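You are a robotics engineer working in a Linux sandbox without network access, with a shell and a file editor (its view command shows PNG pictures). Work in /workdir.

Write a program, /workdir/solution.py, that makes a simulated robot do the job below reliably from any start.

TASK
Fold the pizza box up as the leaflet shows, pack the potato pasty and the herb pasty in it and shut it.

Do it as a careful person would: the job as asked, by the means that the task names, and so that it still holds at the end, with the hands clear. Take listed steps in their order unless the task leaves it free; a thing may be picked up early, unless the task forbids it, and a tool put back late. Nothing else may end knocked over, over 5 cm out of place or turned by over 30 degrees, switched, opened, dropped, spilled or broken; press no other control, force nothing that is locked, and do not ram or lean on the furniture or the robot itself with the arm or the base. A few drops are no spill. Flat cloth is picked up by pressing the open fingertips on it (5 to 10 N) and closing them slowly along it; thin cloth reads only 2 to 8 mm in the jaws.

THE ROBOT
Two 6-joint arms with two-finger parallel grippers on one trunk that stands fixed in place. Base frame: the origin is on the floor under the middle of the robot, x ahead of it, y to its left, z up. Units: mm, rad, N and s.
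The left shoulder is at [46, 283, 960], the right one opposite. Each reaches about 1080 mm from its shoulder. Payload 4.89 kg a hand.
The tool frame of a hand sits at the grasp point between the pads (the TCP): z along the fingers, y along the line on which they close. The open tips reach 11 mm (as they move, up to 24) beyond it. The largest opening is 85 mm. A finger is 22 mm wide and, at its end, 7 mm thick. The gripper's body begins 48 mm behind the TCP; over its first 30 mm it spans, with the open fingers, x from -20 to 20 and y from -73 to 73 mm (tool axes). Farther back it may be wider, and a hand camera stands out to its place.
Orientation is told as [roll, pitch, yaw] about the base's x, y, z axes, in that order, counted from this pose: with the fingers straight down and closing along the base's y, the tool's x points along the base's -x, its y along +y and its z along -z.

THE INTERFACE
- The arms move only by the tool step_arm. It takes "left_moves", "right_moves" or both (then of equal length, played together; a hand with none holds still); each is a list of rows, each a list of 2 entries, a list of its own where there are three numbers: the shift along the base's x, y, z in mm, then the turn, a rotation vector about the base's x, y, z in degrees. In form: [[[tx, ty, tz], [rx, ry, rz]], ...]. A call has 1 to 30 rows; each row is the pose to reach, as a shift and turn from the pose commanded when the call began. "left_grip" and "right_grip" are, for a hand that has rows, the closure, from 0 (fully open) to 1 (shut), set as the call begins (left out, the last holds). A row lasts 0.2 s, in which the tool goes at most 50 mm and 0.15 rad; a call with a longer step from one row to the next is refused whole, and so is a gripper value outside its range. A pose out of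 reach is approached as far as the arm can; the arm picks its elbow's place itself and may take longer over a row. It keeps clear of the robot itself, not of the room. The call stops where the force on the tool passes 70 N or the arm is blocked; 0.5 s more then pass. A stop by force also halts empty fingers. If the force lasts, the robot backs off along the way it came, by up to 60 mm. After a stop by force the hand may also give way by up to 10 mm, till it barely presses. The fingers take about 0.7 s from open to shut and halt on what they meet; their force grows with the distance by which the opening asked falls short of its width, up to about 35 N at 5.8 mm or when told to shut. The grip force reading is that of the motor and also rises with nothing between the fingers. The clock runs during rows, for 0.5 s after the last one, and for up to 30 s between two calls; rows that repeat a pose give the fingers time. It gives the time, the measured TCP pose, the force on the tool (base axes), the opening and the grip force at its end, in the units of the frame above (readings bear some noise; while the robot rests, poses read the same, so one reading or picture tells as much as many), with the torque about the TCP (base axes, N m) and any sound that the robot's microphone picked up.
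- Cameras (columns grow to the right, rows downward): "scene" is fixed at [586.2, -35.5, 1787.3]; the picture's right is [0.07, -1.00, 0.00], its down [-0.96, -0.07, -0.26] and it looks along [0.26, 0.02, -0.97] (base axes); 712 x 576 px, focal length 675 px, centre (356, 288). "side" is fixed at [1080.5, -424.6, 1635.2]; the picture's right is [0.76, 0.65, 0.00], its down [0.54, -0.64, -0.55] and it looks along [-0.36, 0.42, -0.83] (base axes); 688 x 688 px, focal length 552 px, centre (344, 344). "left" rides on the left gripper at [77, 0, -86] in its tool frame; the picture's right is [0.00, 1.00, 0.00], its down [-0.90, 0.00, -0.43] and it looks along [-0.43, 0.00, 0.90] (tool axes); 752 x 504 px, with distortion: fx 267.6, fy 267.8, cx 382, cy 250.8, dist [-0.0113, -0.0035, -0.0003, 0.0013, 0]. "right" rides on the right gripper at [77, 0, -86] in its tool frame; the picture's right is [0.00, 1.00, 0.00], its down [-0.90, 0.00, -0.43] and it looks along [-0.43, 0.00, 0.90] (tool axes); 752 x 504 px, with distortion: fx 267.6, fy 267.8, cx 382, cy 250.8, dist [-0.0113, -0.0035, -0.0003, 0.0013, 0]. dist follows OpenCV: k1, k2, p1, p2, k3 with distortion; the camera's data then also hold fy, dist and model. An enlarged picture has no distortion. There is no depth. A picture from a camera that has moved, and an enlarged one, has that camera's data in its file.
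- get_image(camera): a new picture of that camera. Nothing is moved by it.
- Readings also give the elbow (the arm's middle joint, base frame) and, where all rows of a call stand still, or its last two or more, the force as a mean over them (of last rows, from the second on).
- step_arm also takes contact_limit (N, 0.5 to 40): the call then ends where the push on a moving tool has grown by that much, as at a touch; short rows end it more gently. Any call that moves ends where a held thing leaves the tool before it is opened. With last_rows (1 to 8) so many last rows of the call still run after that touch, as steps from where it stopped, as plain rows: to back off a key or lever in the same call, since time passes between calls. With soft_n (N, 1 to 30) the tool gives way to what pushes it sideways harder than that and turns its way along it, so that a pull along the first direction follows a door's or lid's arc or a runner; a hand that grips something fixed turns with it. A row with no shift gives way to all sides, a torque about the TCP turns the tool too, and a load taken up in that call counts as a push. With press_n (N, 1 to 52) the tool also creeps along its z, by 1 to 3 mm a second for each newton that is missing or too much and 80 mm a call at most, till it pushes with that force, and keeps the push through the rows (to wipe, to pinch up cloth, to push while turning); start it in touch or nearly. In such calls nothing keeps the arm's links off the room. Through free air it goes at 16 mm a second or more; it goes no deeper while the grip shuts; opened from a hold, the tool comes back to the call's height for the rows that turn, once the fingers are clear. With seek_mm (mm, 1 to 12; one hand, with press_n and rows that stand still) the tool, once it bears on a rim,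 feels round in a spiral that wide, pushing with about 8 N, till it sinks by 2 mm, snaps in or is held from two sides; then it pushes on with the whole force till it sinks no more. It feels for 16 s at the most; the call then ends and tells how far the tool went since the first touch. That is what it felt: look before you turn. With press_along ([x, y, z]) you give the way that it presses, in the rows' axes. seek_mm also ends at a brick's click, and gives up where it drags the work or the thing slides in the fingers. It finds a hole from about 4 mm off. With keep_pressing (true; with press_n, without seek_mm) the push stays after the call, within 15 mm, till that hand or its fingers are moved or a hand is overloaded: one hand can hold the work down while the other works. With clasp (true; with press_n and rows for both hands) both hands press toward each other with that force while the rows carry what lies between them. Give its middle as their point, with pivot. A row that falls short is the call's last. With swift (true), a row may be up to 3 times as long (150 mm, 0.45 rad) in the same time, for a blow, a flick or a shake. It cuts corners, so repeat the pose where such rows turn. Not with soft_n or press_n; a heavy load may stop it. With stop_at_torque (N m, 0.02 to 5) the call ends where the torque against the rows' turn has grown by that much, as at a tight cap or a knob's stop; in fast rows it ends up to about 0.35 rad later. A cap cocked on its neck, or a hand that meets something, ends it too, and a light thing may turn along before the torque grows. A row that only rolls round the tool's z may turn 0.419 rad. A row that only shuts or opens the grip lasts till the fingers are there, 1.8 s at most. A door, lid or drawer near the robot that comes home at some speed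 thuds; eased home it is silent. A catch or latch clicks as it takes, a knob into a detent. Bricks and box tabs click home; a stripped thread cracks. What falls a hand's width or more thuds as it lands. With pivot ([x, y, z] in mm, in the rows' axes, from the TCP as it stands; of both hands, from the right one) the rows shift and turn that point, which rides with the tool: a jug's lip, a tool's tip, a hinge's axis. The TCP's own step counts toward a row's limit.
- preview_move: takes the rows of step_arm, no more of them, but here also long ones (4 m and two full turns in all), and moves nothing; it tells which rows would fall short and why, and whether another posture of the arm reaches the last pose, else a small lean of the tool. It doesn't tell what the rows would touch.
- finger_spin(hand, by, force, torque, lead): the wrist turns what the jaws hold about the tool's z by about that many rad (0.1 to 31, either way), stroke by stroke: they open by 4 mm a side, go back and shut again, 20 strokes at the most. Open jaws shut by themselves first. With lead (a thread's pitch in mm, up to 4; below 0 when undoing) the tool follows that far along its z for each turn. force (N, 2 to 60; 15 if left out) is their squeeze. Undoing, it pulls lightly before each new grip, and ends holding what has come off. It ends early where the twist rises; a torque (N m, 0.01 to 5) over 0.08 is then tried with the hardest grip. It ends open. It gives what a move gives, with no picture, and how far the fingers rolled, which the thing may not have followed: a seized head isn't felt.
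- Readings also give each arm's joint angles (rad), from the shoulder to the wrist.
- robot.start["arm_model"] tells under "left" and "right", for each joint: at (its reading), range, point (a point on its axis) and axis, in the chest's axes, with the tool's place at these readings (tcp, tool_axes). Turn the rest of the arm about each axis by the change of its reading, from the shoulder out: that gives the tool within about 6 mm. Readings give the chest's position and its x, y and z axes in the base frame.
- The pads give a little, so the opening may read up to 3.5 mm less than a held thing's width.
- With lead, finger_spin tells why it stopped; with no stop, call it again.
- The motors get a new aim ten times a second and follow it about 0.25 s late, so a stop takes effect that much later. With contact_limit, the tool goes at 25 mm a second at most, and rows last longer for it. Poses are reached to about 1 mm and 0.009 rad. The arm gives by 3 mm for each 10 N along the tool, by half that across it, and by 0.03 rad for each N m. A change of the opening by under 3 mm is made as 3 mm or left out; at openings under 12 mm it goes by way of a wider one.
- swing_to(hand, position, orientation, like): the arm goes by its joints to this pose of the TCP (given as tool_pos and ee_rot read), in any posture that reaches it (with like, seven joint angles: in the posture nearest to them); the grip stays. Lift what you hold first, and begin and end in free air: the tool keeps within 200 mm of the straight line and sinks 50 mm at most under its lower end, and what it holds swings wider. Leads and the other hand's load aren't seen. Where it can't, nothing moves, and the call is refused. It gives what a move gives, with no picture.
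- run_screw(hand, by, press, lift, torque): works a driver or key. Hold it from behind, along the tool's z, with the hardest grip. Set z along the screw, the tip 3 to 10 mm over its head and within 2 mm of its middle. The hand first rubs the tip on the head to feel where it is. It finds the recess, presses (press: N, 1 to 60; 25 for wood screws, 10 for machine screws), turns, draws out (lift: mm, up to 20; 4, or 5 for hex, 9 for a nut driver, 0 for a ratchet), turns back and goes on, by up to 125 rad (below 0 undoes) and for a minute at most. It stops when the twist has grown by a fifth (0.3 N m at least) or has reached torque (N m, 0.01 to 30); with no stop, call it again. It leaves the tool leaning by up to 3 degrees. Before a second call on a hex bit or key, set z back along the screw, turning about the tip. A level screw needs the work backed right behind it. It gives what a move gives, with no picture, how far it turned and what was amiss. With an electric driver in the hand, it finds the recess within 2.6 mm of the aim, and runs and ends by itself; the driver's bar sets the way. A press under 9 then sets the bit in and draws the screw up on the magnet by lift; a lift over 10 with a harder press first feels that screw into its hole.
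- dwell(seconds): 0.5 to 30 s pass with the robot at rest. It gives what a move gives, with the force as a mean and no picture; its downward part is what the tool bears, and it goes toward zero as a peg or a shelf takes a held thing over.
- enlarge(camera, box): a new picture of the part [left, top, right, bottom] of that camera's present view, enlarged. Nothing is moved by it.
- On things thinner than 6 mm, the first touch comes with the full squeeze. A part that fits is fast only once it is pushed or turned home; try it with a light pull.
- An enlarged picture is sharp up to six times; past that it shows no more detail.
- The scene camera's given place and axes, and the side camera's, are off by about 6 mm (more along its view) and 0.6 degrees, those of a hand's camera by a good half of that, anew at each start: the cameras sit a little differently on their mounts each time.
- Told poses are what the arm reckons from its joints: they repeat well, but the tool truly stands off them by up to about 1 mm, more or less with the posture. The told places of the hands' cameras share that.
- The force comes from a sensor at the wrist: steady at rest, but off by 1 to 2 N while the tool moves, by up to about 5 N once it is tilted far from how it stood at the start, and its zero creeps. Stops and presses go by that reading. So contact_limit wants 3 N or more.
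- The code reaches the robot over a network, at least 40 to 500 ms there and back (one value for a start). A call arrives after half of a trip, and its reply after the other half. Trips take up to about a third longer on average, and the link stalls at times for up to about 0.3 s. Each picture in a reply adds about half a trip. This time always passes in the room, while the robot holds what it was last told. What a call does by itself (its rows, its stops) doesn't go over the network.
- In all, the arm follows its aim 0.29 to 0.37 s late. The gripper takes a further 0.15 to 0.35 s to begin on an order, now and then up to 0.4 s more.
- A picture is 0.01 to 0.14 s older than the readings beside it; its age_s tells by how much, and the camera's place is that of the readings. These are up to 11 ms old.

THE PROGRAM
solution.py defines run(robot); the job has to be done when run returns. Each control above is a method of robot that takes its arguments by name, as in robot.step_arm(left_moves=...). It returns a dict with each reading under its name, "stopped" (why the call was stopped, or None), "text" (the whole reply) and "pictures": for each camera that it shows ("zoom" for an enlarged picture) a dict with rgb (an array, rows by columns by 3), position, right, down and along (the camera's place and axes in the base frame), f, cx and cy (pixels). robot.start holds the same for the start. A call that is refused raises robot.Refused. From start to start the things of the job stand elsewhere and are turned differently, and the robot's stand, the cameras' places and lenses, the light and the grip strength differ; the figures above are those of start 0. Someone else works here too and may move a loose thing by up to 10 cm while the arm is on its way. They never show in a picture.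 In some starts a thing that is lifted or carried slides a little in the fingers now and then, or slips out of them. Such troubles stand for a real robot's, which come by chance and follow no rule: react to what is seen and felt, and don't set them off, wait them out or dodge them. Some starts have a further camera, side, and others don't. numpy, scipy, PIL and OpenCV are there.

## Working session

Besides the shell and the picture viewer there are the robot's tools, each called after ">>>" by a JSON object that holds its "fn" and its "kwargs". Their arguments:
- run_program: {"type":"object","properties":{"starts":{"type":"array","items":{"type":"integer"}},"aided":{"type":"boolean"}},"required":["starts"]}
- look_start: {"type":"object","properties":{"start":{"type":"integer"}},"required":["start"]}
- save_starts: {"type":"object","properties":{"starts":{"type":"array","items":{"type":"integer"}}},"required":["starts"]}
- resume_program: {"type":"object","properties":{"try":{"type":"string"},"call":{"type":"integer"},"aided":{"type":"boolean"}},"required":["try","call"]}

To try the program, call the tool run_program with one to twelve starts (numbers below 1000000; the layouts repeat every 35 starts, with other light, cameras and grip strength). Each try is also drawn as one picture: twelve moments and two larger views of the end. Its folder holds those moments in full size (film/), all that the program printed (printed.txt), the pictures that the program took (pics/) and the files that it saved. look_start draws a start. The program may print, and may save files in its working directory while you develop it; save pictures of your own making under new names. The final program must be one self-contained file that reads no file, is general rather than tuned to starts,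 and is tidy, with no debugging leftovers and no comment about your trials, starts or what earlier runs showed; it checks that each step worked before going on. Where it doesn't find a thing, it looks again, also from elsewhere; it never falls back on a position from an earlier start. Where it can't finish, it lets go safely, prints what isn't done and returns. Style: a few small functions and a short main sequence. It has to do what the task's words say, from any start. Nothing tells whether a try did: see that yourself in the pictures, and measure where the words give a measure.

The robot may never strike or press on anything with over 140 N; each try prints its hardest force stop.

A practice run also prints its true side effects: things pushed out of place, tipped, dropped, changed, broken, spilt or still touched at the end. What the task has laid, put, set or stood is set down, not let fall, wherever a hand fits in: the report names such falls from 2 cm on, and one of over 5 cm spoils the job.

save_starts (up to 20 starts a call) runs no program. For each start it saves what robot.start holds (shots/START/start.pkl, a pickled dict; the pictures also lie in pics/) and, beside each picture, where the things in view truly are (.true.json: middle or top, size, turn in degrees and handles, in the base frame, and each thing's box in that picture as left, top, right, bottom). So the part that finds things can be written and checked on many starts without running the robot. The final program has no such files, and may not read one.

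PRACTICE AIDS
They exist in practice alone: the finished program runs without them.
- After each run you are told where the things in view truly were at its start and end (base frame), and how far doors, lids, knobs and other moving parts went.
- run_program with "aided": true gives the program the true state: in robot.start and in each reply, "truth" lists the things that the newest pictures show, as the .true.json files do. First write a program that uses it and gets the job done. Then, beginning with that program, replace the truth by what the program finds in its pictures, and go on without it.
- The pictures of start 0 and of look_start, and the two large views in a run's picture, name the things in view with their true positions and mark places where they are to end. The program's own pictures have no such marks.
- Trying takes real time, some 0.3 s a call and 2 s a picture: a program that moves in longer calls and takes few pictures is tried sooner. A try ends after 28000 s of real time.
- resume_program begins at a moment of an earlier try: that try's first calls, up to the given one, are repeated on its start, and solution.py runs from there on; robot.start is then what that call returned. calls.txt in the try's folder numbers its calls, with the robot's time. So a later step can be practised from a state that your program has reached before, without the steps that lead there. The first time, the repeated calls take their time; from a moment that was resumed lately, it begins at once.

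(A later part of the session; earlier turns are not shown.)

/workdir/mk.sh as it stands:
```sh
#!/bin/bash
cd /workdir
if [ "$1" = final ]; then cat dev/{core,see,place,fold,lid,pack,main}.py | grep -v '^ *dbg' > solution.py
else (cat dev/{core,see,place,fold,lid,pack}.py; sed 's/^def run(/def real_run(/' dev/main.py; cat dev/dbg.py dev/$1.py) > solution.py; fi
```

```bash
cd /workdir && ./mk.sh full && python3 -m py_compile solution.py && timeout 500 python3 dev/mock.py 620 170 730 170 | tail -20; nproc; free -g
```

```text
1206 1105 cell.right.travel(shifted(cell.right.target, [0, - el1.21 lim1.1 s0.9 gap199 low168 | el0.79 lim0.9 s0.9 gap199 low168 3s
1206 1106 left.travel(shifted(left.target, 90 * UP), shifted el1.36 lim0.6 s0.9 gap409 low231 | el0.88 lim0.6 s0.9 gap409 low231 2s
1206 1107 left.move(steady)                                  el1.41 lim0.6 s0.9 gap418 low104 | el0.94 lim0.6 s0.9 gap418 low104 1s
1206 1108 left.press(12, "the side wall's top")              el1.49 lim0.6 s0.9 gap445 low96 | el1.03 lim0.6 s0.9 gap445 low96 3s
1206 1110 push_back(cell.right, pack_pasty(cell, 0))         el1.19 lim1.1 s1.0 gap49 low78 | el0.75 lim0.8 s1.0 gap49 low78 7s
1206 1112 left.rise(150)                                     el1.35 lim0.6 s0.9 gap52 low134 | el0.87 lim0.6 s0.9 gap52 low134 2s
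1206 876 swing_lid(cell)                                     el1.18 lim0.7 s0.9 gap72 low87 | el0.63 lim0.8 s0.9 gap72 low87 14s
1206 877 right.travel(shifted(beside_wing(WINGS_CLEAR, -125  el1.78 lim1.4 s0.9 gap119 low150 | el1.45 lim1.2 s0.9 gap116 low150 2s
1206 879 cell.move({left: [over_lid(WINGS_CLEAR, 58), over_  el1.19 lim1.3 s1.0 gap72 low205 | el0.64 lim1.0 s1.0 gap68 low205 2s
1206 883 cell.move({left: [over_lid(a, 29) for a in arc], r  el1.28 lim1.2 s1.0 gap73 low159 | el0.80 lim1.0 s1.0 gap68 low159 3s
1206 885 cell.move({left: [over_lid(33, 55)], right: [besid  el1.18 lim1.2 s1.0 gap84 low159 | el0.64 lim0.9 s1.0 gap79 low159 2s
1206 887 left.move(*[over_lid(a, 55) for a in np.linspace(3  el1.18 lim1.1 s1.0 gap80 low120 | el0.63 lim0.8 s1.0 gap76 low120 3s
1206 889 left.rise(60)                                       el1.14 lim1.1 s1.0 gap90 low150 | el0.56 lim0.9 s1.0 gap85 low150 1s
1206 890 left.travel(tip_at((50, 250, 200), attitude(0, 0,   el1.29 lim1.3 s1.0 gap128 low198 | el0.81 lim1.0 s1.0 gap124 low198 2s
1206 891 until_done(press_lid_down, right)                   el1.36 lim1.2 s1.0 gap210 low123 | el0.98 lim1.0 s1.0 gap211 low123 11s
1206 898 hand.travel(shifted(start, [-10, 0, 100]))          el1.52 lim1.3 s1.0 gap157 low182 | el1.21 lim1.2 s1.0 gap159 low182 1s
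1206 899 hand.move(start)                                    el1.64 lim1.2 s1.0 gap169 low82 | el1.39 lim1.1 s1.0 gap171 low82 1s
1206 900 hand.move(shifted(start, 65 * U), shifted(start, 5  el1.51 lim1.2 s1.0 gap190 low82 | el1.21 lim1.0 s1.0 gap190 low82 2s
1206 901 hand.rise()                                         el1.48 lim1.2 s1.0 gap142 low119 | el1.17 lim1.1 s1.0 gap144 low119 1s
1206 452 cell.travel({hand: [((hand.aim[0][0], hand.aim[0][  el1.33 lim1.3 s1.0 gap131 low249 | el1.02 lim1.2 s1.0 gap133 low249 3s
2
               total        used        free      shared  buff/cache   available
Mem:               3           0           3           0           0           3
Swap:              0           0           0
```

>>> {"fn": "run_program", "kwargs": {"starts": [10,39,42,50,16,1,8,18], "aided": true}}

```text
start 10: the program ran to its end; ended at 619 s after 331 calls; force stops 0; side effects: none; picture: runs/039_start10/film.png
truly, at the start (base frame, mm): pizza box middle [793.0, 204.0, 741.0], turned 4.0 degrees; potato pasty middle [997.0, -175.0, 763.0], turned -118.0 degrees; pizza box inside top [793.0, 206.0, 743.0], turned 4.0 degrees; herb pasty middle [1081.0, -229.0, 763.0], turned -127.0 degrees; pizza box left side middle [687.0, 197.0, 741.0], turned to 0.0 degrees (shut 90.0, open 0.0); pizza box left back ear middle [680.0, 308.0, 741.0], turned to 0.0 degrees (shut 90.0, open 0.0); pizza box left front ear middle [695.0, 85.0, 741.0], turned to -0.0 degrees (shut 90.0, open 0.0); pizza box left lid wing middle [682.0, 418.0, 741.0], turned to 0.0 degrees (shut 90.0, open 0.0); pizza box back wall middle [786.0, 315.0, 741.0], turned to -0.0 degrees (shut 90.0, open 0.0); pizza box front wall middle [801.0, 93.0,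 741.0], turned to -0.0 degrees (shut 90.0, open 0.0); pizza box lid middle [778.0, 421.0, 741.0], turned to 0.0 degrees (shut 90.0, open 0.0); pizza box wall top middle [803.0, 65.0, 741.0], turned to -0.0 degrees (shut 90.0, open 0.0); pizza box inner wall middle [805.0, 38.0, 741.0], turned to 0.0 degrees (shut 90.0, open 0.0); pizza box right side middle [899.0, 212.0, 741.0], turned to 0.0 degrees (shut 90.0, open 0.0); pizza box right back ear middle [891.0, 322.0, 741.0], turned to 0.0 degrees (shut 90.0, open 0.0); pizza box lid flap middle [772.0, 522.0, 741.0], turned to 0.0 degrees (shut 90.0, open 0.0)
truly, at the end (base frame, mm): pizza box middle [731.0, 89.0, 741.0], turned -1.0 degrees; pizza box inside top [731.0, 90.0, 743.0], turned -1.0 degrees; pizza box left back ear middle [678.0, 171.0, 766.0], turned to 93.4 degrees (shut 90.0, open 0.0); pizza box back wall middle [733.0, 175.0, 766.0], turned to 90.5 degrees (shut 90.0, open 0.0)
truly, parts that move: pizza box left side turns from 90 (shut) to 0 (open) degrees: 0 at the start, 0 to 135.3 on the way, 89.5 at the end; pizza box left back ear turns from 90 (shut) to 0 (open) degrees: 0 at the start, -1.9 to 160.8 on the way, 93.4 at the end; pizza box left front ear turns from 90 (shut) to 0 (open) degrees: -0 at the start, -1.9 to 158.5 on the way, 89.6 at the end; pizza box left lid wing turns from 90 (shut) to 0 (open) degrees: 0 at the start, 0 to 95.3 on the way, 87.8 at the end; pizza box back wall turns from 90 (shut) to 0 (open) degrees: -0 at the start, -0.2 to 90.5 on the way, 90.5 at the end; pizza box front wall turns from 90 (shut) to 0 (open) degrees: -0 at the start, -0 to 91.1 on the way, 89.4 at the end; pizza box lid turns from 90 (shut) to 0 (open) degrees: 0 at the start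, -1 to 90.4 on the way, 90.4 at the end; pizza box wall top turns from 90 (shut) to 0 (open) degrees: -0 at the start, -0 to 95.1 on the way, 93.2 at the end
steady: e=[ 1.3  0.2 -2. ] F=[ 1.6  0.  11. ] w=0.0 box [1 0 2] 0
438s see  [ 320 -273] 64 (p err [-4  3  0] 2) [ 405 -326] 56 (h err [-7  3  0] 3)
442s see  [ 316 -276] 63 (p err [0 1 0] 1) [ 401 -331] 51 (h err [0 2 0] -2)
445s see  [ 316 -276] 63 (p err [1 1 0] 1) [ 401 -331] 49 (h err [0 2 0] -4)
451s felt: e=[-0.3 -0.2  0. ] F=[0.2 0.2 0.6] w=76.8  12.2
454s probed: e=[0.1 0.1 0.5] F=[-0.2 -0.  -0.6] w=56.4  0.0
456s gripped: e=[-0.2  0.1 -0.4] F=[-0.2 -0.  -1. ] w=52.1  51.0 0.7
460s gripped: e=[-0.8 -0.2  0.1] F=[-0.2  0.1 -0.4] w=52.1  50.4 7.3
466s see 
472s set: e=[0. 0. 0.] F=[-0.2  0.2 -0.1] w=52.1  None [-8.7 12.  28.8] 7.0
477s see  [ 0 11] -1 (p err [0 0 0] 0)
489s see  [ 3 46] -1 (p err [-2  5 -9] 1) [ 405 -326] 55 (h err [-6  3  0] 2)
494s see  [ 396 -328] 53 (h err [ 1 -4  0] 0)
499s see  [ 396 -328] 53 (h err [ 1 -4  0] 0)
506s drawn: e=[-0.5 -0.1  0.2] F=[-0.2  0.2 -0.7] w=0.0 box [-2 -1  2] 1 Rs=92
517s see  [ 359 -268] 18 (h err [0 0 0] 2)
521s see  [ 358 -269] 16 (h err [2 1 0] -0)
526s felt: e=[-0.1  0.3  0. ] F=[-0.1  0.4 -0.1] w=76.4  12.4
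530s probed: e=[-0.3 -0.2 -0. ] F=[-0.3  0.5 -1. ] w=56.4  0.1
532s gripped: e=[-0.6 -0.2  0.3] F=[-0.3  0.5 -0.7] w=51.7  51.0 1.2
535s gripped: e=[ 0.2 -0.4 -0. ] F=[-0.5  0.6 -0.6] w=50.0  50.0 3.8
542s see  [ -1 -40] 0 (h err [ 4  1 -4] 0)
547s set: e=[0. 0. 0.] F=[ 0.3 -0.  -0.8] w=50.0  None [ -6.9 -14.   28.7] 4.1
552s see  [ 0 51] -2 (p err [ 0 -1  0] 0) [  2 -14] 0 (h err [0 0 0] 0)
570s swung: e=[-0.4 -1.   0.6] F=[-0.6  0.9  0.6] w=50.0 box [-3 -1  1] 1 B=90 lid=30 [ 1.6 -0.9 19.7]
575s beside: e=[0.4 0.1 0.3] F=[-0.6  0.  -0.2] w=0.0 box [-4 -2  1] 1 [ 0.2 -0.2  0.4]
578s wings in: e=[ 1.9 -1.5  0.9] F=[ 6.5 -1.   1. ] w=50.4 box [ 2 -9  1] 1 lid=27 Lw=92 Rw=104 [ 6.5 -1.   1. ] [-7.6  0.6 -0.1]
582s lowered: e=[ 0.8 -1.2  1.5] F=[ 3.9 -0.1  2.2] w=52.4 box [ 3 -9  3] 1 tilt1 lid=54 Lw=95 [ 3.9 -0.1  2.2] [-6.1 -1.4  1.9]
  584s EXTRA None stopped in row 4 (left hand): the held thing left the tool; the commanded pose is now the measured one
586s wings free: e=[-0.7  0.9  0. ] F=[ 0.1 -0.6 -0.4] w=49.2 box [ 3 -9  1] 0 Lw=87 Rw=89 [ 0.1 -0.6 -0.4] [-0.1 -0.1  0. ]
590s down: e=[-0.6  0.6  0.4] F=[ 0.5 -1.3  2.5] w=49.2 box [ 3 -9  1] 0 lid=86
600s pressed: e=[-0.2 -0.2  1.1] F=[-0.9 -0.3  2.2] w=0.0 box [ 3 -9  1] 0 lid=90
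607s LID: e=[-0.  0.  0.] F=[-0.7 -0.3 -0.1] w=0.0  0.3
616s pushed: e=[0. 0. 0.] F=[-0.4  0.1 -0.9] w=0.0 box [ 51 -11   1] -1
The box is folded, packed and shut.

start 39: the program ran to its end; ended at 560 s after 344 calls; force stops 0; side effects: none; picture: runs/039_start39/film.png
truly, at the start (base frame, mm): pizza box middle [796.0, 174.0, 741.0], turned 13.0 degrees; potato pasty middle [979.0, -122.0, 763.0], turned 129.0 degrees; pizza box inside top [796.0, 176.0, 743.0], turned 13.0 degrees; herb pasty middle [896.0, -178.0, 763.0], turned 120.0 degrees; pizza box left lid wing middle [653.0, 367.0, 741.0], turned to 0.0 degrees (shut 90.0, open 0.0); pizza box left back ear middle [668.0, 258.0, 741.0], turned to 0.0 degrees (shut 90.0, open 0.0); pizza box left side middle [693.0, 150.0, 741.0], turned to 0.0 degrees (shut 90.0, open 0.0); pizza box lid middle [747.0, 386.0, 741.0], turned to 0.0 degrees (shut 90.0, open 0.0); pizza box back wall middle [771.0, 282.0, 741.0], turned to -0.0 degrees (shut 90.0, open 0.0); pizza box lid flap middle [724.0, 484.0, 741.0], turned to 0.0 degrees (shut 90.0, open 0.0); pizza box left front ear middle [719.0, 40.0, 741.0], turned to -0.0 degrees (shut 90.0, open 0.0)
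truly, at the end (base frame, mm): pizza box middle [686.0, 91.0, 741.0], turned -4.0 degrees; pizza box inside top [686.0, 92.0, 743.0], turned -4.0 degrees; pizza box back wall middle [692.0, 177.0, 766.0], turned to 90.5 degrees (shut 90.0, open 0.0); pizza box left lid wing middle [608.0, 98.0, 769.0], turned to 88.0 degrees (shut 90.0, open 0.0); pizza box left side middle [605.0, 96.0, 766.0], turned to 90.7 degrees (shut 90.0, open 0.0)
truly, parts that move: pizza box left lid wing turns from 90 (shut) to 0 (open) degrees: 0 at the start, 0 to 100.8 on the way, 88 at the end; pizza box left back ear turns from 90 (shut) to 0 (open) degrees: 0 at the start, -3.3 to 160.3 on the way, 90.1 at the end; pizza box left side turns from 90 (shut) to 0 (open) degrees: 0 at the start, 0 to 136.1 on the way, 90.7 at the end; pizza box lid turns from 90 (shut) to 0 (open) degrees: 0 at the start, -1 to 91.3 on the way, 91.3 at the end; pizza box back wall turns from 90 (shut) to 0 (open) degrees: -0 at the start, -0.1 to 90.5 on the way, 90.5 at the end; pizza box lid flap turns from 90 (shut) to 0 (open) degrees: 0 at the start, 0 to 168.5 on the way, 98.1 at the end; pizza box left front ear turns from 90 (shut) to 0 (open) degrees: -0 at the start, -3.3 to 156.7 on the way, 89.6 at the end; pizza box right lid wing turns from 90 (shut) to 0 (open) degrees: 0 at the start, 0 to 98.3 on the way, 87.8 at the end
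 F=[ 0.4 -0.   0.9] w=76.5  13.3
414s probed: e=[-0.9 -0.  -0.2] F=[ 0.4 -0.2  0.2] w=56.4  0.0
416s gripped: e=[-0.1 -0.5  0.1] F=[ 0.1 -0.3  0.1] w=51.6  51.0 0.3
419s gripped: e=[-0.5 -0.6 -0.3] F=[-0.1 -0.2  0.6] w=50.8  49.9 1.3
422s gripped: e=[-0.6  0.3  0.5] F=[-0.  -0.4  0.6] w=50.8  49.1 2.5
425s gripped: e=[-0.8  0.3  0.4] F=[-0.2 -0.3  0.7] w=50.4  48.6 2.8
429s gripped: e=[-0.7 -0.4  0.2] F=[ 0.1 -0.5  1. ] w=50.0  48.1 3.4
434s see  [  0 -46] -0 (h err [0 6 0] -0)
439s set: e=[0. 0. 0.] F=[-0.  -0.4 -0.8] w=50.0  None [-1.5 11.6 26.9] 3.4
442s see  [-6  6] -0 (h err [5 6 0] -0) [ 355 -225] -21 (p err [-13  -3   9] 30)
452s see  [-17  47] 4 (h err [16  2 -9] 1) [ 323 -220] -50 (p err [15 14  0] 1)
457s see  [ 334 -223] -51 (p err [5 7 0] -0)
461s see  [ 333 -223] -51 (p err [6 7 0] 0)
467s drawn: e=[-0.2  0.3  0.3] F=[ 0.1 -0.   0.7] w=0.0 box [-4  0  2] 0
474s see  [ 288 -290] -24 (p err [4 5 0] -0)
475s see  [ 289 -292] -24 (p err [2 6 0] 0)
480s felt: e=[0.3 0.4 0. ] F=[ 0.1 -0.1  0.3] w=76.0  13.4
483s probed: e=[-0.2  0.5  0.3] F=[ 0.5 -0.6 -0.1] w=56.0  0.4
484s gripped: e=[0.5 0.  0.6] F=[ 0.4 -0.4  0.1] w=52.0  51.0 1.2
487s gripped: e=[ 0.3  0.3 -0. ] F=[-0.1 -0.3  0. ] w=52.0  50.3 1.4
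490s gripped: e=[0.1 0.3 0.5] F=[ 0.1 -0.1  0.1] w=52.0  49.8 3.8
496s see  [  0 -45] -1 (p err [ 3  7 -1] -0)
500s set: e=[0. 0. 0.] F=[-0.3  0.1  0. ] w=51.6  None [  0.4 -13.9  27.3] 3.4
504s see  [-7 49] 3 (h err [5 3 0] 0) [ -1 -20] -1 (p err [5 7 0] 0)
520s swung: e=[ 0.2  0.3 -0.4] F=[0.2 2.3 1.1] w=50.8 box [-5  0  1] 0 B=90 lid=30 [ 1.9 -1.  19.6]
524s beside: e=[-0.5  0.4  1. ] F=[0.9 0.1 1. ] w=0.0 box [-6 -1  1] -1 lid=29 [0.1 1.3 1.2]
526s wings in: e=[ 1.5  0.7 -0.9] F=[6.4 0.6 1.3] w=51.6 box [-2 -6  2] -1 lid=26 Lw=100 Rw=95 [6.4 0.6 1.3] [-6.1  0.5  1.4]
529s lowered: e=[ 1.4  1.  -0.2] F=[5.1 1.7 0.9] w=52.0 box [ 0 -8  1] -3 lid=52 [5.1 1.7 0.9] [-4.5 -0.3  2.1]
  530s EXTRA None stopped in row 4 (left hand): the held thing left the tool; the commanded pose is now the measured one
532s wings free: e=[-0.3 -1.   0.1] F=[0.2 1.  0.1] w=50.4 box [ 2 -8  1] -3 Rs=90 Lw=89 Rw=87 [0.2 1.  0.1] [ 1.7  0.3 -0.1]
535s down: e=[-0.5 -0.9  1.2] F=[ 0.2 -0.1  3.4] w=50.8 box [ 2 -9  1] -3 Ls=91 lid=86
544s pressed: e=[0.2 0.  0.4] F=[ 0.3 -0.9  3. ] w=0.0 box [ 2 -9  1] -3 lid=90
550s LID: e=[-0.1  0.   0. ] F=[-0.2 -0.5  0.4] w=0.0  -0.6
557s pushed: e=[0. 0. 0.] F=[-0.  -0.6  0.3] w=0.0 box [ 50 -10   1] -4
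The box is folded, packed and shut.

start 42: the program ran to its end; ended at 582 s after 332 calls; force stops 0; side effects: none; picture: runs/039_start42/film.png
truly, at the start (base frame, mm): pizza box middle [785.0, 49.0, 741.0], turned -20.0 degrees; potato pasty middle [1017.0, -207.0, 763.0], turned 114.0 degrees; pizza box inside top [785.0, 51.0, 743.0], turned -20.0 degrees; herb pasty middle [923.0, -240.0, 763.0], turned 105.0 degrees; pizza box inner wall middle [726.0, -107.0, 741.0], turned to 0.0 degrees (shut 90.0, open 0.0); pizza box wall top middle [736.0, -81.0, 741.0], turned to -0.0 degrees (shut 90.0, open 0.0); pizza box left back ear middle [724.0, 190.0, 741.0], turned to 0.0 degrees (shut 90.0, open 0.0); pizza box front wall middle [746.0, -55.0, 741.0], turned to -0.0 degrees (shut 90.0, open 0.0); pizza box left front ear middle [646.0, -19.0, 741.0], turned to -0.0 degrees (shut 90.0, open 0.0); pizza box left lid wing middle [772.0, 289.0, 741.0], turned to 0.0 degrees (shut 90.0, open 0.0); pizza box left side middle [685.0, 86.0, 741.0], turned to 0.0 degrees (shut 90.0, open 0.0); pizza box right front ear middle [845.0, -93.0, 741.0], turned to -0.0 degrees (shut 90.0, open 0.0); pizza box back wall middle [824.0, 154.0, 741.0], turned to -0.0 degrees (shut 90.0, open 0.0); pizza box lid middle [861.0, 253.0, 741.0], turned to 0.0 degrees (shut 90.0, open 0.0); cooling board middle [970.0, -223.0, 746.0], turned 109.0 degrees; pizza box lid flap middle [896.0, 348.0, 741.0], turned to 0.0 degrees (shut 90.0, open 0.0)
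truly, at the end (base frame, mm): pizza box middle [680.0, 91.0, 741.0], turned -5.0 degrees; pizza box inside top [680.0, 92.0, 743.0], turned -5.0 degrees; pizza box back wall middle [688.0, 177.0, 766.0], turned to 90.6 degrees (shut 90.0, open 0.0); pizza box left lid wing middle [603.0, 99.0, 771.0], turned to 87.8 degrees (shut 90.0, open 0.0); pizza box left side middle [599.0, 99.0, 766.0], turned to 89.5 degrees (shut 90.0, open 0.0)
truly, parts that move: pizza box inner wall turns from 90 (shut) to 0 (open) degrees: 0 at the start, 0 to 114.3 on the way, 86 at the end; pizza box wall top turns from 90 (shut) to 0 (open) degrees: -0 at the start, -0 to 95.1 on the way, 93.1 at the end; pizza box left back ear turns from 90 (shut) to 0 (open) degrees: 0 at the start, -4.1 to 159.5 on the way, 92.3 at the end; pizza box front wall turns from 90 (shut) to 0 (open) degrees: -0 at the start, -0 to 91.9 on the way, 89.4 at the end; pizza box left front ear turns from 90 (shut) to 0 (open) degrees: -0 at the start, -4.1 to 158.6 on the way, 89.6 at the end; pizza box left lid wing turns from 90 (shut) to 0 (open) degrees: 0 at the start, 0 to 99.1 on the way, 87.8 at the end; pizza box left side turns from 90 (shut) to 0 (open) degrees: 0 at the start, 0 to 136.5 on the way, 89.5 at the end; pizza box right front ear turns from 90 (shut) to 0 (open) degrees: -0 at the start, -3.6 to 158.1 on the way, 89.6 at the end
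A None stopped in row 3 (right hand): the held thing left the tool; the commanded pose is now the measured one
428s gripped: e=[-0.2  0.1  0.1] F=[-0.6 -0.4  0.4] w=49.1  48.7 1.1
432s gripped: e=[ 0.3 -0.1  0.7] F=[ 0.  -0.   2.3] w=48.9  47.4 2.9
  436s EXTRA None stopped in row 3 (right hand): the held thing left the tool; the commanded pose is now the measured one
437s gripped: e=[ 0.2 -0.3 -0.4] F=[-0.5 -0.4  0.6] w=47.6  46.9 1.4
441s gripped: e=[-0.2 -0.6  0.6] F=[-0.5 -0.1  1.1] w=46.8  45.9 3.8
447s see  [ -2 -39] -2 (h err [0 1 1] 0)
452s set: e=[0. 0. 0.] F=[-0.1 -0.2  0.9] w=46.8  None [ 2.5 11.6 25.5] 3.9
456s see  [ 1 11] -2 (h err [-1  0  0] -0)
466s see  [13 55] -1 (h err [-14  -5  -9] -0) [ 414 -291] -65 (p err [ -4 -16   0] 1)
470s see  [ 399 -297] -67 (p err [-3  0  0] -1)
474s see  [ 399 -297] -67 (p err [-3  0  0] -1)
481s drawn: e=[-0.6  0.3 -0.1] F=[ 0.4 -0.3  2.2] w=0.0 box [-1  0  2] -1 Rs=91
489s see  [ 331 -339] -62 (p err [-1  0  0] -1)
491s see  [ 331 -339] -62 (p err [-1  0  0] -1)
496s felt: e=[ 0.2 -0.3  0. ] F=[-0.7 -0.2  1.9] w=76.4  10.7
499s probed: e=[-0.5 -0.6 -0.5] F=[-0.2 -0.1  0.7] w=56.4  0.0
501s gripped: e=[ 0.4 -0.5 -0. ] F=[-0.4 -0.3  0.9] w=51.7  51.0 1.1
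504s gripped: e=[-0.4  0.1 -0.3] F=[-0.6 -0.5  1. ] w=51.7  50.0 4.1
511s see  [ -1 -40] -1 (p err [2 0 2] -0)
516s set: e=[0. 0. 0.] F=[-0.   0.5  1.1] w=51.7  None [  1.7 -14.2  24.2] 4.9
520s see  [  2 -13] -1 (p err [-1 -1  0] -0) [ 0 51] -1 (h err [-2  1  0] -0)
537s swung: e=[-0.1  0.8 -0.2] F=[-0.6  2.2  1.6] w=50.4 box [-3  0  1] -1 B=91 lid=30 [ 0.  -1.4 19.7]
541s beside: e=[-0.5  0.6  0.1] F=[-0.7 -0.8  1.8] w=0.0 box [-3 -2  1] -2 [-1.1  1.6  1.3]
544s wings in: e=[ 2.   1.  -0.3] F=[5.7 1.4 1.2] w=51.2 box [ 0 -7  2] -3 lid=26 Lw=98 Rw=97 [5.7 1.4 1.2] [-8.1  0.1  2. ]
547s lowered: e=[1.  0.6 0.2] F=[6.  1.9 2.2] w=51.2 box [ 1 -8  2] -4 lid=53 Rw=99 [6.  1.9 2.2] [-6.5 -1.9  3. ]
  548s EXTRA None stopped in row 4 (left hand): the held thing left the tool; the commanded pose is now the measured one
550s wings free: e=[-0.  -0.1  0.2] F=[-0.2  1.4  0. ] w=50.0 box [ 3 -8  1] -4 Lw=87 Rw=89 [-0.2  1.4  0. ] [-0.4 -0.   1.3]
554s down: e=[-0.7 -0.8  1.3] F=[-0.1 -0.4  3.9] w=50.4 box [ 3 -8  1] -4 lid=86
563s pressed: e=[ 0.2 -0.4  1. ] F=[-0.6 -1.   3.5] w=0.0 box [ 3 -8  1] -4 lid=89
570s LID: e=[-0.  -0.2  0. ] F=[-0.7 -0.2  1.7] w=0.0  0.5
578s pushed: e=[0. 0. 0.] F=[-0.8 -0.9  1. ] w=0.0 box [51 -9  1] -5
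The box is folded, packed and shut.

start 50: the program ran to its end; ended at 541 s after 344 calls; force stops 0; side effects: none; picture: runs/039_start50/film.png
truly, at the start (base frame, mm): pizza box middle [828.0, 238.0, 741.0], turned 50.0 degrees; potato pasty middle [817.0, -87.0, 763.0], turned -62.0 degrees; pizza box inside top [827.0, 239.0, 743.0], turned 50.0 degrees; herb pasty middle [909.0, -48.0, 763.0], turned -71.0 degrees; pizza box lid flap middle [583.0, 441.0, 741.0], turned to -0.0 degrees (shut 90.0, open 0.0); pizza box lid middle [661.0, 376.0, 741.0], turned to -0.0 degrees (shut 90.0, open 0.0); pizza box right lid wing middle [720.0, 452.0, 741.0], turned to 0.0 degrees (shut 90.0, open 0.0); pizza box left lid wing middle [597.0, 304.0, 741.0], turned to 0.0 degrees (shut 90.0, open 0.0); pizza box back wall middle [743.0, 309.0, 741.0], turned to -0.0 degrees (shut 90.0, open 0.0); pizza box right back ear middle [811.0, 390.0, 741.0], turned to 0.0 degrees (shut 90.0, open 0.0); pizza box left back ear middle [676.0, 227.0, 741.0], turned to 0.0 degrees (shut 90.0, open 0.0); pizza box right side middle [896.0, 320.0, 741.0], turned to -0.0 degrees (shut 90.0, open 0.0)
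truly, at the end (base frame, mm): pizza box middle [731.0, 88.0, 741.0], turned -4.0 degrees; pizza box inside top [731.0, 89.0, 743.0], turned -4.0 degrees; herb pasty middle [734.0, 75.0, 754.0], turned -6.0 degrees; pizza box back wall middle [736.0, 174.0, 766.0], turned to 90.5 degrees (shut 90.0, open 0.0)
truly, parts that move: pizza box lid flap turns from 90 (shut) to 0 (open) degrees: -0 at the start, -0 to 167 on the way, 97.1 at the end; pizza box lid turns from 90 (shut) to 0 (open) degrees: -0 at the start, -1 to 90.3 on the way, 90.3 at the end; pizza box right lid wing turns from 90 (shut) to 0 (open) degrees: 0 at the start, 0 to 101.4 on the way, 88 at the end; pizza box left lid wing turns from 90 (shut) to 0 (open) degrees: 0 at the start, 0 to 97.7 on the way, 87.8 at the end; pizza box back wall turns from 90 (shut) to 0 (open) degrees: -0 at the start, -0.3 to 90.5 on the way, 90.5 at the end; pizza box right back ear turns from 90 (shut) to 0 (open) degrees: 0 at the start, -3.6 to 156.6 on the way, 90 at the end; pizza box left back ear turns from 90 (shut) to 0 (open) degrees: 0 at the start, -3.4 to 157.9 on the way, 90.4 at the end; pizza box right side turns from 90 (shut) to 0 (open) degrees: -0 at the start, -0 to 136.3 on the way, 90.9 at the end
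-1.  -0.8] w=51.5  51.0 1.7
401s gripped: e=[-1.  -0.9  0.4] F=[-0.1 -1.  -0.2] w=51.9  49.8 4.3
406s see  [  0 -35] 2 (p err [ 4 -5  1] 1)
411s set: e=[0. 0. 0.] F=[-0.1 -1.4 -0.4] w=51.5  None [-0.7 11.5 25.3] 3.8
415s see  [ 0 16] 2 (p err [ 3 -5  0] 1)
425s see  [ 4 35] 4 (p err [-1 15 -9] -0) [ 229 -163] -72 (h err [-13   2   0] -1)
429s see  [ 229 -146] -71 (h err [ 3 -3  0] -0)
432s see  [ 229 -146] -71 (h err [ 3 -3  0] -0)
438s drawn: e=[-0.1  0.3  0.2] F=[ 0.6 -0.9  1.8] w=0.0 box [-2 -3  2] 1 Rs=92
445s see  [ 183 -169] -62 (h err [ 3 -6  0] -0)
446s see  [ 182 -169] -62 (h err [ 4 -5  0] 0)
451s felt: e=[-0.1  0.1  0. ] F=[ 0.1 -0.8  0.7] w=76.4  11.8
454s probed: e=[-0.6 -0.2  0.1] F=[-0.7 -0.7  0.4] w=56.6  0.4
456s gripped: e=[-0.2  0.3 -0. ] F=[-0.6 -0.8  0.2] w=51.5  51.0 0.7
459s gripped: e=[-0.1  0.4 -0.1] F=[-0.3 -0.9  0.6] w=50.3  49.8 1.4
462s gripped: e=[0.  0.2 0.1] F=[ 0.4 -0.9  0.4] w=49.9  48.6 2.4
  466s EXTRA None stopped in row 3 (right hand): the held thing left the tool; the commanded pose is now the measured one
467s gripped: e=[-0.3  0.1 -0.5] F=[-0.4 -0.3 -0.5] w=49.1  48.1 2.2
470s gripped: e=[0.  0.2 0.3] F=[-0.3 -0.1  0.6] w=49.1  47.4 2.0
474s gripped: e=[0.  0.2 0.6] F=[-0.3 -0.6  0.4] w=48.8  46.9 3.9
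479s see  [  0 -34] -0 (h err [ 2 -5  0] -0)
483s set: e=[0. 0. 0.] F=[ 0.2 -0.9  0. ] w=48.8  None [ -1.3 -14.1  26.4] 3.0
487s see  [-1 56] 5 (p err [ 3 -5  0] 0) [ 0 -9] -0 (h err [ 3 -5  0] -0)
503s swung: e=[-0.3  0.6  0.2] F=[-0.8  0.9  1.4] w=49.9 box [-3 -3  1] 1 B=90 lid=29 [ 0.9 -2.5 20.4]
506s beside: e=[-0.2  0.   0.6] F=[ 0.3 -0.9  1. ] w=0.0 box [-4 -4  1] 1 [-0.5  0.8  0.6]
508s wings in: e=[ 2.   0.5 -0.1] F=[ 5.3 -0.5  0.7] w=50.7 box [  0 -10   1] 0 lid=25 Lw=97 Rw=98 [ 5.3 -0.5  0.7] [-7.  -0.4  1.3]
511s lowered: e=[1.1 0.6 0.4] F=[3.8 0.4 1.3] w=51.1 box [  0 -11   1] -2 lid=52 Rw=100 [3.8 0.4 1.3] [-4.7 -1.5  2.3]
  513s EXTRA None stopped in row 4 (left hand): the held thing left the tool; the commanded pose is now the measured one
514s wings free: e=[ 0.  -0.2  0.5] F=[-0.4 -0.5 -0.5] w=49.5 box [  2 -11   1] -2 Lw=87 Rw=89 [-0.4 -0.5 -0.5] [ 0.1 -0.5  1.1]
517s down: e=[-0.4 -0.1  0.6] F=[-0.5 -0.3  2.8] w=49.9 box [  2 -11   1] -2 lid=86
525s pressed: e=[-0.2 -0.3  0.4] F=[-0.1 -2.   3. ] w=0.0 box [  2 -11   1] -2 lid=90 Rw=88
531s LID: e=[-0.6 -0.2  0. ] F=[-0.4 -1.6  1.1] w=0.0  -0.0
538s pushed: e=[0. 0. 0.] F=[-0.1  0.   0.6] w=0.0 box [ 50 -13   1] -4
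The box is folded, packed and shut.

start 16: the program ran to its end; ended at 645 s after 320 calls; force stops 0; side effects: none; picture: runs/039_start16/film.png
truly, at the start (base frame, mm): pizza box middle [843.0, 187.0, 741.0], turned 35.0 degrees; potato pasty middle [772.0, -97.0, 763.0], turned -129.0 degrees; pizza box inside top [842.0, 189.0, 743.0], turned 35.0 degrees; herb pasty middle [844.0, -167.0, 763.0], turned -138.0 degrees; cooling board middle [808.0, -132.0, 746.0], turned -134.0 degrees; pizza box left lid wing middle [639.0, 314.0, 741.0], turned to 0.0 degrees (shut 90.0, open 0.0); pizza box lid flap middle [662.0, 450.0, 741.0], turned to 0.0 degrees (shut 90.0, open 0.0); pizza box lid middle [720.0, 366.0, 741.0], turned to 0.0 degrees (shut 90.0, open 0.0); pizza box left back ear middle [693.0, 218.0, 741.0], turned to 0.0 degrees (shut 90.0, open 0.0); pizza box back wall middle [780.0, 279.0, 741.0], turned to -0.0 degrees (shut 90.0, open 0.0); pizza box right lid wing middle [797.0, 423.0, 741.0], turned to 0.0 degrees (shut 90.0, open 0.0); pizza box left front ear middle [819.0, 34.0, 741.0], turned to -0.0 degrees (shut 90.0, open 0.0); pizza box right back ear middle [867.0, 338.0, 741.0], turned to 0.0 degrees (shut 90.0, open 0.0); pizza box left side middle [755.0, 127.0, 741.0], turned to 0.0 degrees (shut 90.0, open 0.0)
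truly, at the end (base frame, mm): pizza box middle [683.0, 88.0, 741.0], turned -4.0 degrees; pizza box inside top [684.0, 90.0, 743.0], turned -4.0 degrees; pizza box back wall middle [689.0, 174.0, 766.0], turned to 90.5 degrees (shut 90.0, open 0.0); pizza box left lid wing middle [606.0, 96.0, 768.0], turned to 87.8 degrees (shut 90.0, open 0.0); pizza box left side middle [602.0, 94.0, 766.0], turned to 89.6 degrees (shut 90.0, open 0.0)
truly, parts that move: pizza box left lid wing turns from 90 (shut) to 0 (open) degrees: 0 at the start, 0 to 100.1 on the way, 87.8 at the end; pizza box lid flap turns from 90 (shut) to 0 (open) degrees: 0 at the start, 0 to 166.8 on the way, 98 at the end; pizza box lid turns from 90 (shut) to 0 (open) degrees: 0 at the start, -1 to 91.7 on the way, 91.7 at the end; pizza box left back ear turns from 90 (shut) to 0 (open) degrees: 0 at the start, -3 to 160.4 on the way, 90.9 at the end; pizza box back wall turns from 90 (shut) to 0 (open) degrees: -0 at the start, -0.3 to 90.5 on the way, 90.5 at the end; pizza box right lid wing turns from 90 (shut) to 0 (open) degrees: 0 at the start, 0 to 99.8 on the way, 87.9 at the end; pizza box left front ear turns from 90 (shut) to 0 (open) degrees: -0 at the start, -3 to 157.7 on the way, 89.6 at the end; pizza box right back ear turns from 90 (shut) to 0 (open) degrees: 0 at the start, -5.1 to 157.3 on the way, 91.1 at the end
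-6  0] -0) [ 197 -269] 42 (h err [10 -6  0] 0)
477s see  [ 137 -194] 52 (p err [-2 -2  0] 1) [ 207 -263] 40 (h err [-2 -4  0] -2)
480s see  [ 137 -194] 52 (p err [-2 -1  0] 1) [ 208 -264] 40 (h err [-1 -3  0] -2)
486s felt: e=[-0.3 -0.4  0. ] F=[0.  0.  0.6] w=76.4  11.8
489s probed: e=[-0.1  0.3 -0.1] F=[0.3 0.1 0.1] w=56.4  0.0
491s gripped: e=[-0.2  0.2  0.2] F=[ 0.5 -0.2  0.2] w=52.0  51.0 0.1
496s gripped: e=[ 0.  -0.4  0.5] F=[ 0.5 -0.   1.4] w=52.0  50.3 3.7
502s see  [ -5 -38] -3 (p err [ 4 -1 -2] -0)
507s set: e=[0. 0. 0.] F=[-0.1  0.1  0.4] w=51.6  None [ 5.4 11.7 28.7] 4.0
512s see  [ 5 12] -3 (p err [-2 -1  0] -0)
525s see  [-3 44] -7 (p err [ 7  6 -9] -0) [ 197 -269] 42 (h err [10 -6  0] 0)
529s see  [ 209 -264] 42 (h err [-3 -2  0] 0)
532s see  [ 209 -264] 42 (h err [-2 -2  0] 0)
538s felt: e=[ 0.7 -0.9  0. ] F=[ 0.3 -0.1  0.7] w=76.4  11.8
542s probed: e=[ 0.6 -0.5 -0.8] F=[-0.4 -0.5  0.1] w=56.4  0.1
544s gripped: e=[ 0.4 -0.6 -0.6] F=[-0.1 -0.3  0.1] w=51.6  51.0 0.2
  548s EXTRA None stopped in row 3 (right hand): the held thing left the tool; the commanded pose is now the measured one
550s gripped: e=[ 0.  -0.   0.3] F=[-0.2  0.1  0.1] w=50.0  49.9 0.0
554s gripped: e=[-0.1 -0.   0.1] F=[-0.  -0.   0.2] w=48.4  48.3 0.9
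557s gripped: e=[-0.2  0.2  0.6] F=[-0.1 -0.   0.6] w=47.6  46.7 2.9
562s gripped: e=[0.3 0.5 0.2] F=[-0.3  0.   1.7] w=47.2  45.9 3.6
568s see  [  0 -38] 0 (h err [-1 -1  1] 0)
573s set: e=[0. 0. 0.] F=[-0.1  0.2 -0.8] w=47.2  None [  0.5 -13.5  25.4] 3.1
578s see  [  0 -11] 0 (h err [-2 -1  0] 0) [ 5 54] -6 (p err [-2 -1  0] 1)
596s swung: e=[-0.6  0.1  1.1] F=[-0.8  1.8  2.2] w=49.6 box [-3  0  1] 1 Rs=91 B=90 lid=29 [-2.3 -1.5 21.2]
601s beside: e=[-0.3  0.5  0.3] F=[-0.2 -0.8  1.5] w=0.0 box [-3 -2  1] 0 [-1.2  1.3  1.7]
604s wings in: e=[1.7 0.6 0.7] F=[5.3 1.  2.3] w=50.4 box [ 0 -7  1] 0 lid=26 Lw=100 Rw=98 [5.3 1.  2.3] [-7.8 -1.3  1.8]
608s lowered: e=[1.1 0.3 0.8] F=[4.1 1.4 1.8] w=51.2 box [ 1 -8  1] -2 lid=53 Rw=100 [4.1 1.4 1.8] [-6.5 -2.3  3.4]
610s wings free: e=[-0.4  0.2 -0.1] F=[-1.2  0.4  1. ] w=49.6 box [ 3 -8  1] -2 Lw=87 Rw=89 [-1.2  0.4  1. ] [ 0.5 -0.3  0.9]
614s down: e=[-0.2 -0.1  1.2] F=[-1.7 -0.2  4.9] w=50.0 box [ 3 -8  1] -2 Rs=90 lid=86
625s pressed: e=[ 0.5 -0.4  1.1] F=[-0.4 -0.3  2.3] w=0.0 box [ 3 -8  1] -2 lid=89
633s LID: e=[ 0.1 -0.4  0. ] F=[-0.4  0.1  0.6] w=0.0  -2.8
642s pushed: e=[0. 0. 0.] F=[-0.1  0.2 -0.1] w=0.0 box [ 49 -12   1] -4 lid=92
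The box is folded, packed and shut.

start 1: the program ran to its end; ended at 502 s after 309 calls; force stops 0; side effects: none; picture: runs/039_start1/film.png
truly, at the start (base frame, mm): pizza box middle [779.0, 158.0, 741.0], turned 0.0 degrees; potato pasty middle [814.0, -204.0, 763.0], turned 32.0 degrees; pizza box inside top [779.0, 160.0, 743.0], turned 0.0 degrees; herb pasty middle [769.0, -115.0, 763.0], turned 23.0 degrees; cooling board middle [792.0, -160.0, 746.0], turned 27.0 degrees; pizza box left back ear middle [673.0, 269.0, 741.0], turned to 0.0 degrees (shut 90.0, open 0.0); pizza box left side middle [673.0, 158.0, 741.0], turned to 0.0 degrees (shut 90.0, open 0.0); pizza box left lid wing middle [683.0, 378.0, 741.0], turned to 0.0 degrees (shut 90.0, open 0.0); pizza box left front ear middle [673.0, 45.0, 741.0], turned to -0.0 degrees (shut 90.0, open 0.0); pizza box back wall middle [779.0, 269.0, 741.0], turned to -0.0 degrees (shut 90.0, open 0.0); pizza box inner wall middle [779.0, -9.0, 741.0], turned to 0.0 degrees (shut 90.0, open 0.0); pizza box wall top middle [779.0, 19.0, 741.0], turned to -0.0 degrees (shut 90.0, open 0.0); pizza box lid middle [779.0, 375.0, 741.0], turned to 0.0 degrees (shut 90.0, open 0.0); pizza box front wall middle [779.0, 47.0, 741.0], turned to -0.0 degrees (shut 90.0, open 0.0)
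truly, at the end (base frame, mm): pizza box middle [684.0, 90.0, 741.0], turned -5.0 degrees; pizza box inside top [684.0, 91.0, 743.0], turned -5.0 degrees; pizza box back wall middle [690.0, 176.0, 766.0], turned to 90.5 degrees (shut 90.0, open 0.0); pizza box left lid wing middle [606.0, 97.0, 771.0], turned to 87.8 degrees (shut 90.0, open 0.0); cooling board middle [792.0, -160.0, 746.0], turned 27.0 degrees; pizza box left side middle [602.0, 96.0, 766.0], turned to 89.5 degrees (shut 90.0, open 0.0)
truly, parts that move: pizza box left back ear turns from 90 (shut) to 0 (open) degrees: 0 at the start, -2.5 to 159.6 on the way, 92 at the end; pizza box left side turns from 90 (shut) to 0 (open) degrees: 0 at the start, 0 to 135.7 on the way, 89.5 at the end; pizza box left lid wing turns from 90 (shut) to 0 (open) degrees: 0 at the start, 0 to 101.1 on the way, 87.8 at the end; pizza box left front ear turns from 90 (shut) to 0 (open) degrees: -0 at the start, -2.5 to 157.5 on the way, 89.6 at the end; pizza box back wall turns from 90 (shut) to 0 (open) degrees: -0 at the start, -0.5 to 90.6 on the way, 90.5 at the end; pizza box inner wall turns from 90 (shut) to 0 (open) degrees: 0 at the start, 0 to 119.5 on the way, 86 at the end; pizza box wall top turns from 90 (shut) to 0 (open) degrees: -0 at the start, -0 to 95.1 on the way, 93.1 at the end; pizza box lid turns from 90 (shut) to 0 (open) degrees: 0 at the start, -1 to 89.9 on the way, 89.9 at the end
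2 -0.6] w=0.0 box [ 1 11 43] 0 tilt29 flap=98 3.2
362s lid folded: e=[0. 0. 0.] F=[-1.6  1.3  0.9] w=0.0 box [0 0 1] 0 B=32
374s steady: e=[ 2.1  0.  -2.6] F=[ 1.9 -1.7 10.7] w=0.0 box [-1  0  2] 0
376s see  [ 131 -217] 23 (h err [5 0 0] -0) [ 176 -306] 32 (p err [ 6 -1  0] 0)
379s see  [ 137 -213] 23 (h err [-1 -2  0] -0) [ 179 -302] 30 (p err [ 2 -3  0] -2)
381s see  [ 137 -213] 23 (h err [-1 -2  0] -0)
386s felt: e=[-0.4 -0.4  0. ] F=[1.7 0.7 1.7] w=76.8  11.4
388s probed: e=[-0.2 -0.2 -0.1] F=[0.4 0.4 0.1] w=56.4  0.1
390s gripped: e=[-0.2 -0.5 -0. ] F=[0.6 0.4 0. ] w=51.5  51.0 0.3
393s gripped: e=[-0.4 -0.6 -0.2] F=[0.3 0.9 0.4] w=50.8  49.8 2.0
397s gripped: e=[ 0.3 -0.5  0.6] F=[0.4 0.9 1.1] w=49.9  49.1 3.5
401s see  [  0 -39] -1 (h err [-1 -1  0] -1)
406s set: e=[0. 0. 0.] F=[-0.2  0.6 -0.1] w=49.9  None [-0.9 12.1 25.3] 3.1
410s see  [ 1 13] -0 (h err [-2 -2  0] -0)
420s see  [-7 47] 3 (h err [ 6  2 -9] 1) [ 176 -306] 33 (p err [ 6 -1  0] 1)
422s see  [ 181 -301] 32 (p err [ 0 -2  0] 0)
423s see  [ 180 -302] 32 (p err [ 1 -2  0] 0)
428s felt: e=[-0.2 -0.4  0. ] F=[-0.1  0.9  1. ] w=75.9  11.7
431s probed: e=[0.5 0.4 0.1] F=[0.2 0.8 0.2] w=55.9  0.1
432s gripped: e=[0.2 0.4 0.2] F=[0.5 0.7 0.5] w=52.0  51.0 1.4
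436s gripped: e=[-0.1  0.8 -0. ] F=[0.5 0.6 0.5] w=51.5  50.3 3.1
441s see  [  0 -38] -0 (p err [ 2 -2  1] 1)
446s set: e=[0. 0. 0.] F=[ 0.6  1.3 -0.1] w=51.5  None [ -0.5 -13.8  25.1] 3.3
449s see  [ 0 54] 3 (h err [-2 -2  0] 1) [  2 -11] -1 (p err [-2 -2  0] -0)
465s swung: e=[-0.7  0.3  0.2] F=[-0.2  1.4  1.5] w=49.9 box [-3  0  1] 0 B=90 lid=30 [-0.2 -0.1 20.8]
468s beside: e=[-0.6  0.8  0.7] F=[0.1 0.3 1. ] w=0.0 box [-3 -2  1] -1 lid=29 [0.4 0.8 1.4]
470s wings in: e=[1.3 0.3 0.7] F=[6.5 0.4 1.1] w=50.8 box [-1 -7  2] -2 lid=27 Lw=100 Rw=96 [6.5 0.4 1.1] [-7.5  0.5  1.2]
473s lowered: e=[0.8 0.3 0.9] F=[5.9 0.5 2.2] w=51.3 box [ 1 -8  2] -3 lid=53 Rw=99 [5.9 0.5 2.2] [-5.5 -0.8  2.2]
  474s EXTRA None stopped in row 4 (left hand): the held thing left the tool; the commanded pose is now the measured one
475s wings free: e=[ 0.1 -0.3 -0.2] F=[0.1 0.3 0.7] w=49.7 box [ 3 -9  1] -3 Lw=87 Rw=89 [0.1 0.3 0.7] [0.2 0.5 0.9]
478s down: e=[ 0.3 -0.2  1. ] F=[-0.5 -1.3  3.6] w=49.9 box [ 3 -9  1] -3 lid=86
486s pressed: e=[-0.2 -0.4  1.3] F=[0.6 0.6 3. ] w=0.0 box [ 3 -9  1] -3 lid=89
492s LID: e=[0.  0.1 0. ] F=[0.8 0.8 0.8] w=0.0  0.7
500s pushed: e=[0. 0. 0.] F=[ 0.9  0.  -0.3] w=0.0 box [ 51 -11   1] -5
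The box is folded, packed and shut.

start 8: the program ran to its end; ended at 649 s after 326 calls; force stops 0; side effects: none; picture: runs/039_start8/film.png
truly, at the start (base frame, mm): pizza box middle [769.0, -17.0, 741.0], turned -29.0 degrees; potato pasty middle [994.0, -292.0, 763.0], turned 71.0 degrees; pizza box inside top [770.0, -15.0, 743.0], turned -29.0 degrees; herb pasty middle [902.0, -251.0, 763.0], turned 62.0 degrees; pizza box left back ear middle [731.0, 132.0, 741.0], turned to 0.0 degrees (shut 90.0, open 0.0); pizza box left side middle [676.0, 35.0, 741.0], turned to 0.0 degrees (shut 90.0, open 0.0); pizza box inner wall middle [688.0, -162.0, 741.0], turned to 0.0 degrees (shut 90.0, open 0.0); pizza box wall top middle [701.0, -138.0, 741.0], turned to -0.0 degrees (shut 90.0, open 0.0); pizza box left lid wing middle [793.0, 223.0, 741.0], turned to 0.0 degrees (shut 90.0, open 0.0); pizza box front wall middle [715.0, -114.0, 741.0], turned to -0.0 degrees (shut 90.0, open 0.0); pizza box left front ear middle [622.0, -63.0, 741.0], turned to -0.0 degrees (shut 90.0, open 0.0); pizza box back wall middle [823.0, 81.0, 741.0], turned to -0.0 degrees (shut 90.0, open 0.0); pizza box right front ear middle [807.0, -166.0, 741.0], turned to -0.0 degrees (shut 90.0, open 0.0); pizza box lid middle [875.0, 173.0, 741.0], turned to 0.0 degrees (shut 90.0, open 0.0)
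truly, at the end (base frame, mm): pizza box middle [729.0, 87.0, 741.0], turned -5.0 degrees; pizza box inside top [729.0, 89.0, 743.0], turned -5.0 degrees; pizza box back wall middle [737.0, 173.0, 766.0], turned to 90.5 degrees (shut 90.0, open 0.0)
truly, parts that move: pizza box left back ear turns from 90 (shut) to 0 (open) degrees: 0 at the start, -1 to 160.7 on the way, 90.7 at the end; pizza box left side turns from 90 (shut) to 0 (open) degrees: 0 at the start, 0 to 134.7 on the way, 89.6 at the end; pizza box inner wall turns from 90 (shut) to 0 (open) degrees: 0 at the start, 0 to 107.5 on the way, 85.7 at the end; pizza box wall top turns from 90 (shut) to 0 (open) degrees: -0 at the start, -0 to 95 on the way, 93.5 at the end; pizza box left lid wing turns from 90 (shut) to 0 (open) degrees: 0 at the start, 0 to 99.4 on the way, 87.8 at the end; pizza box front wall turns from 90 (shut) to 0 (open) degrees: -0 at the start, -0 to 90.6 on the way, 89.4 at the end; pizza box left front ear turns from 90 (shut) to 0 (open) degrees: -0 at the start, -1 to 157.9 on the way, 89.6 at the end; pizza box back wall turns from 90 (shut) to 0 (open) degrees: -0 at the start, -0.3 to 90.5 on the way, 90.5 at the end
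(p err [ 0 -1  0] 0)
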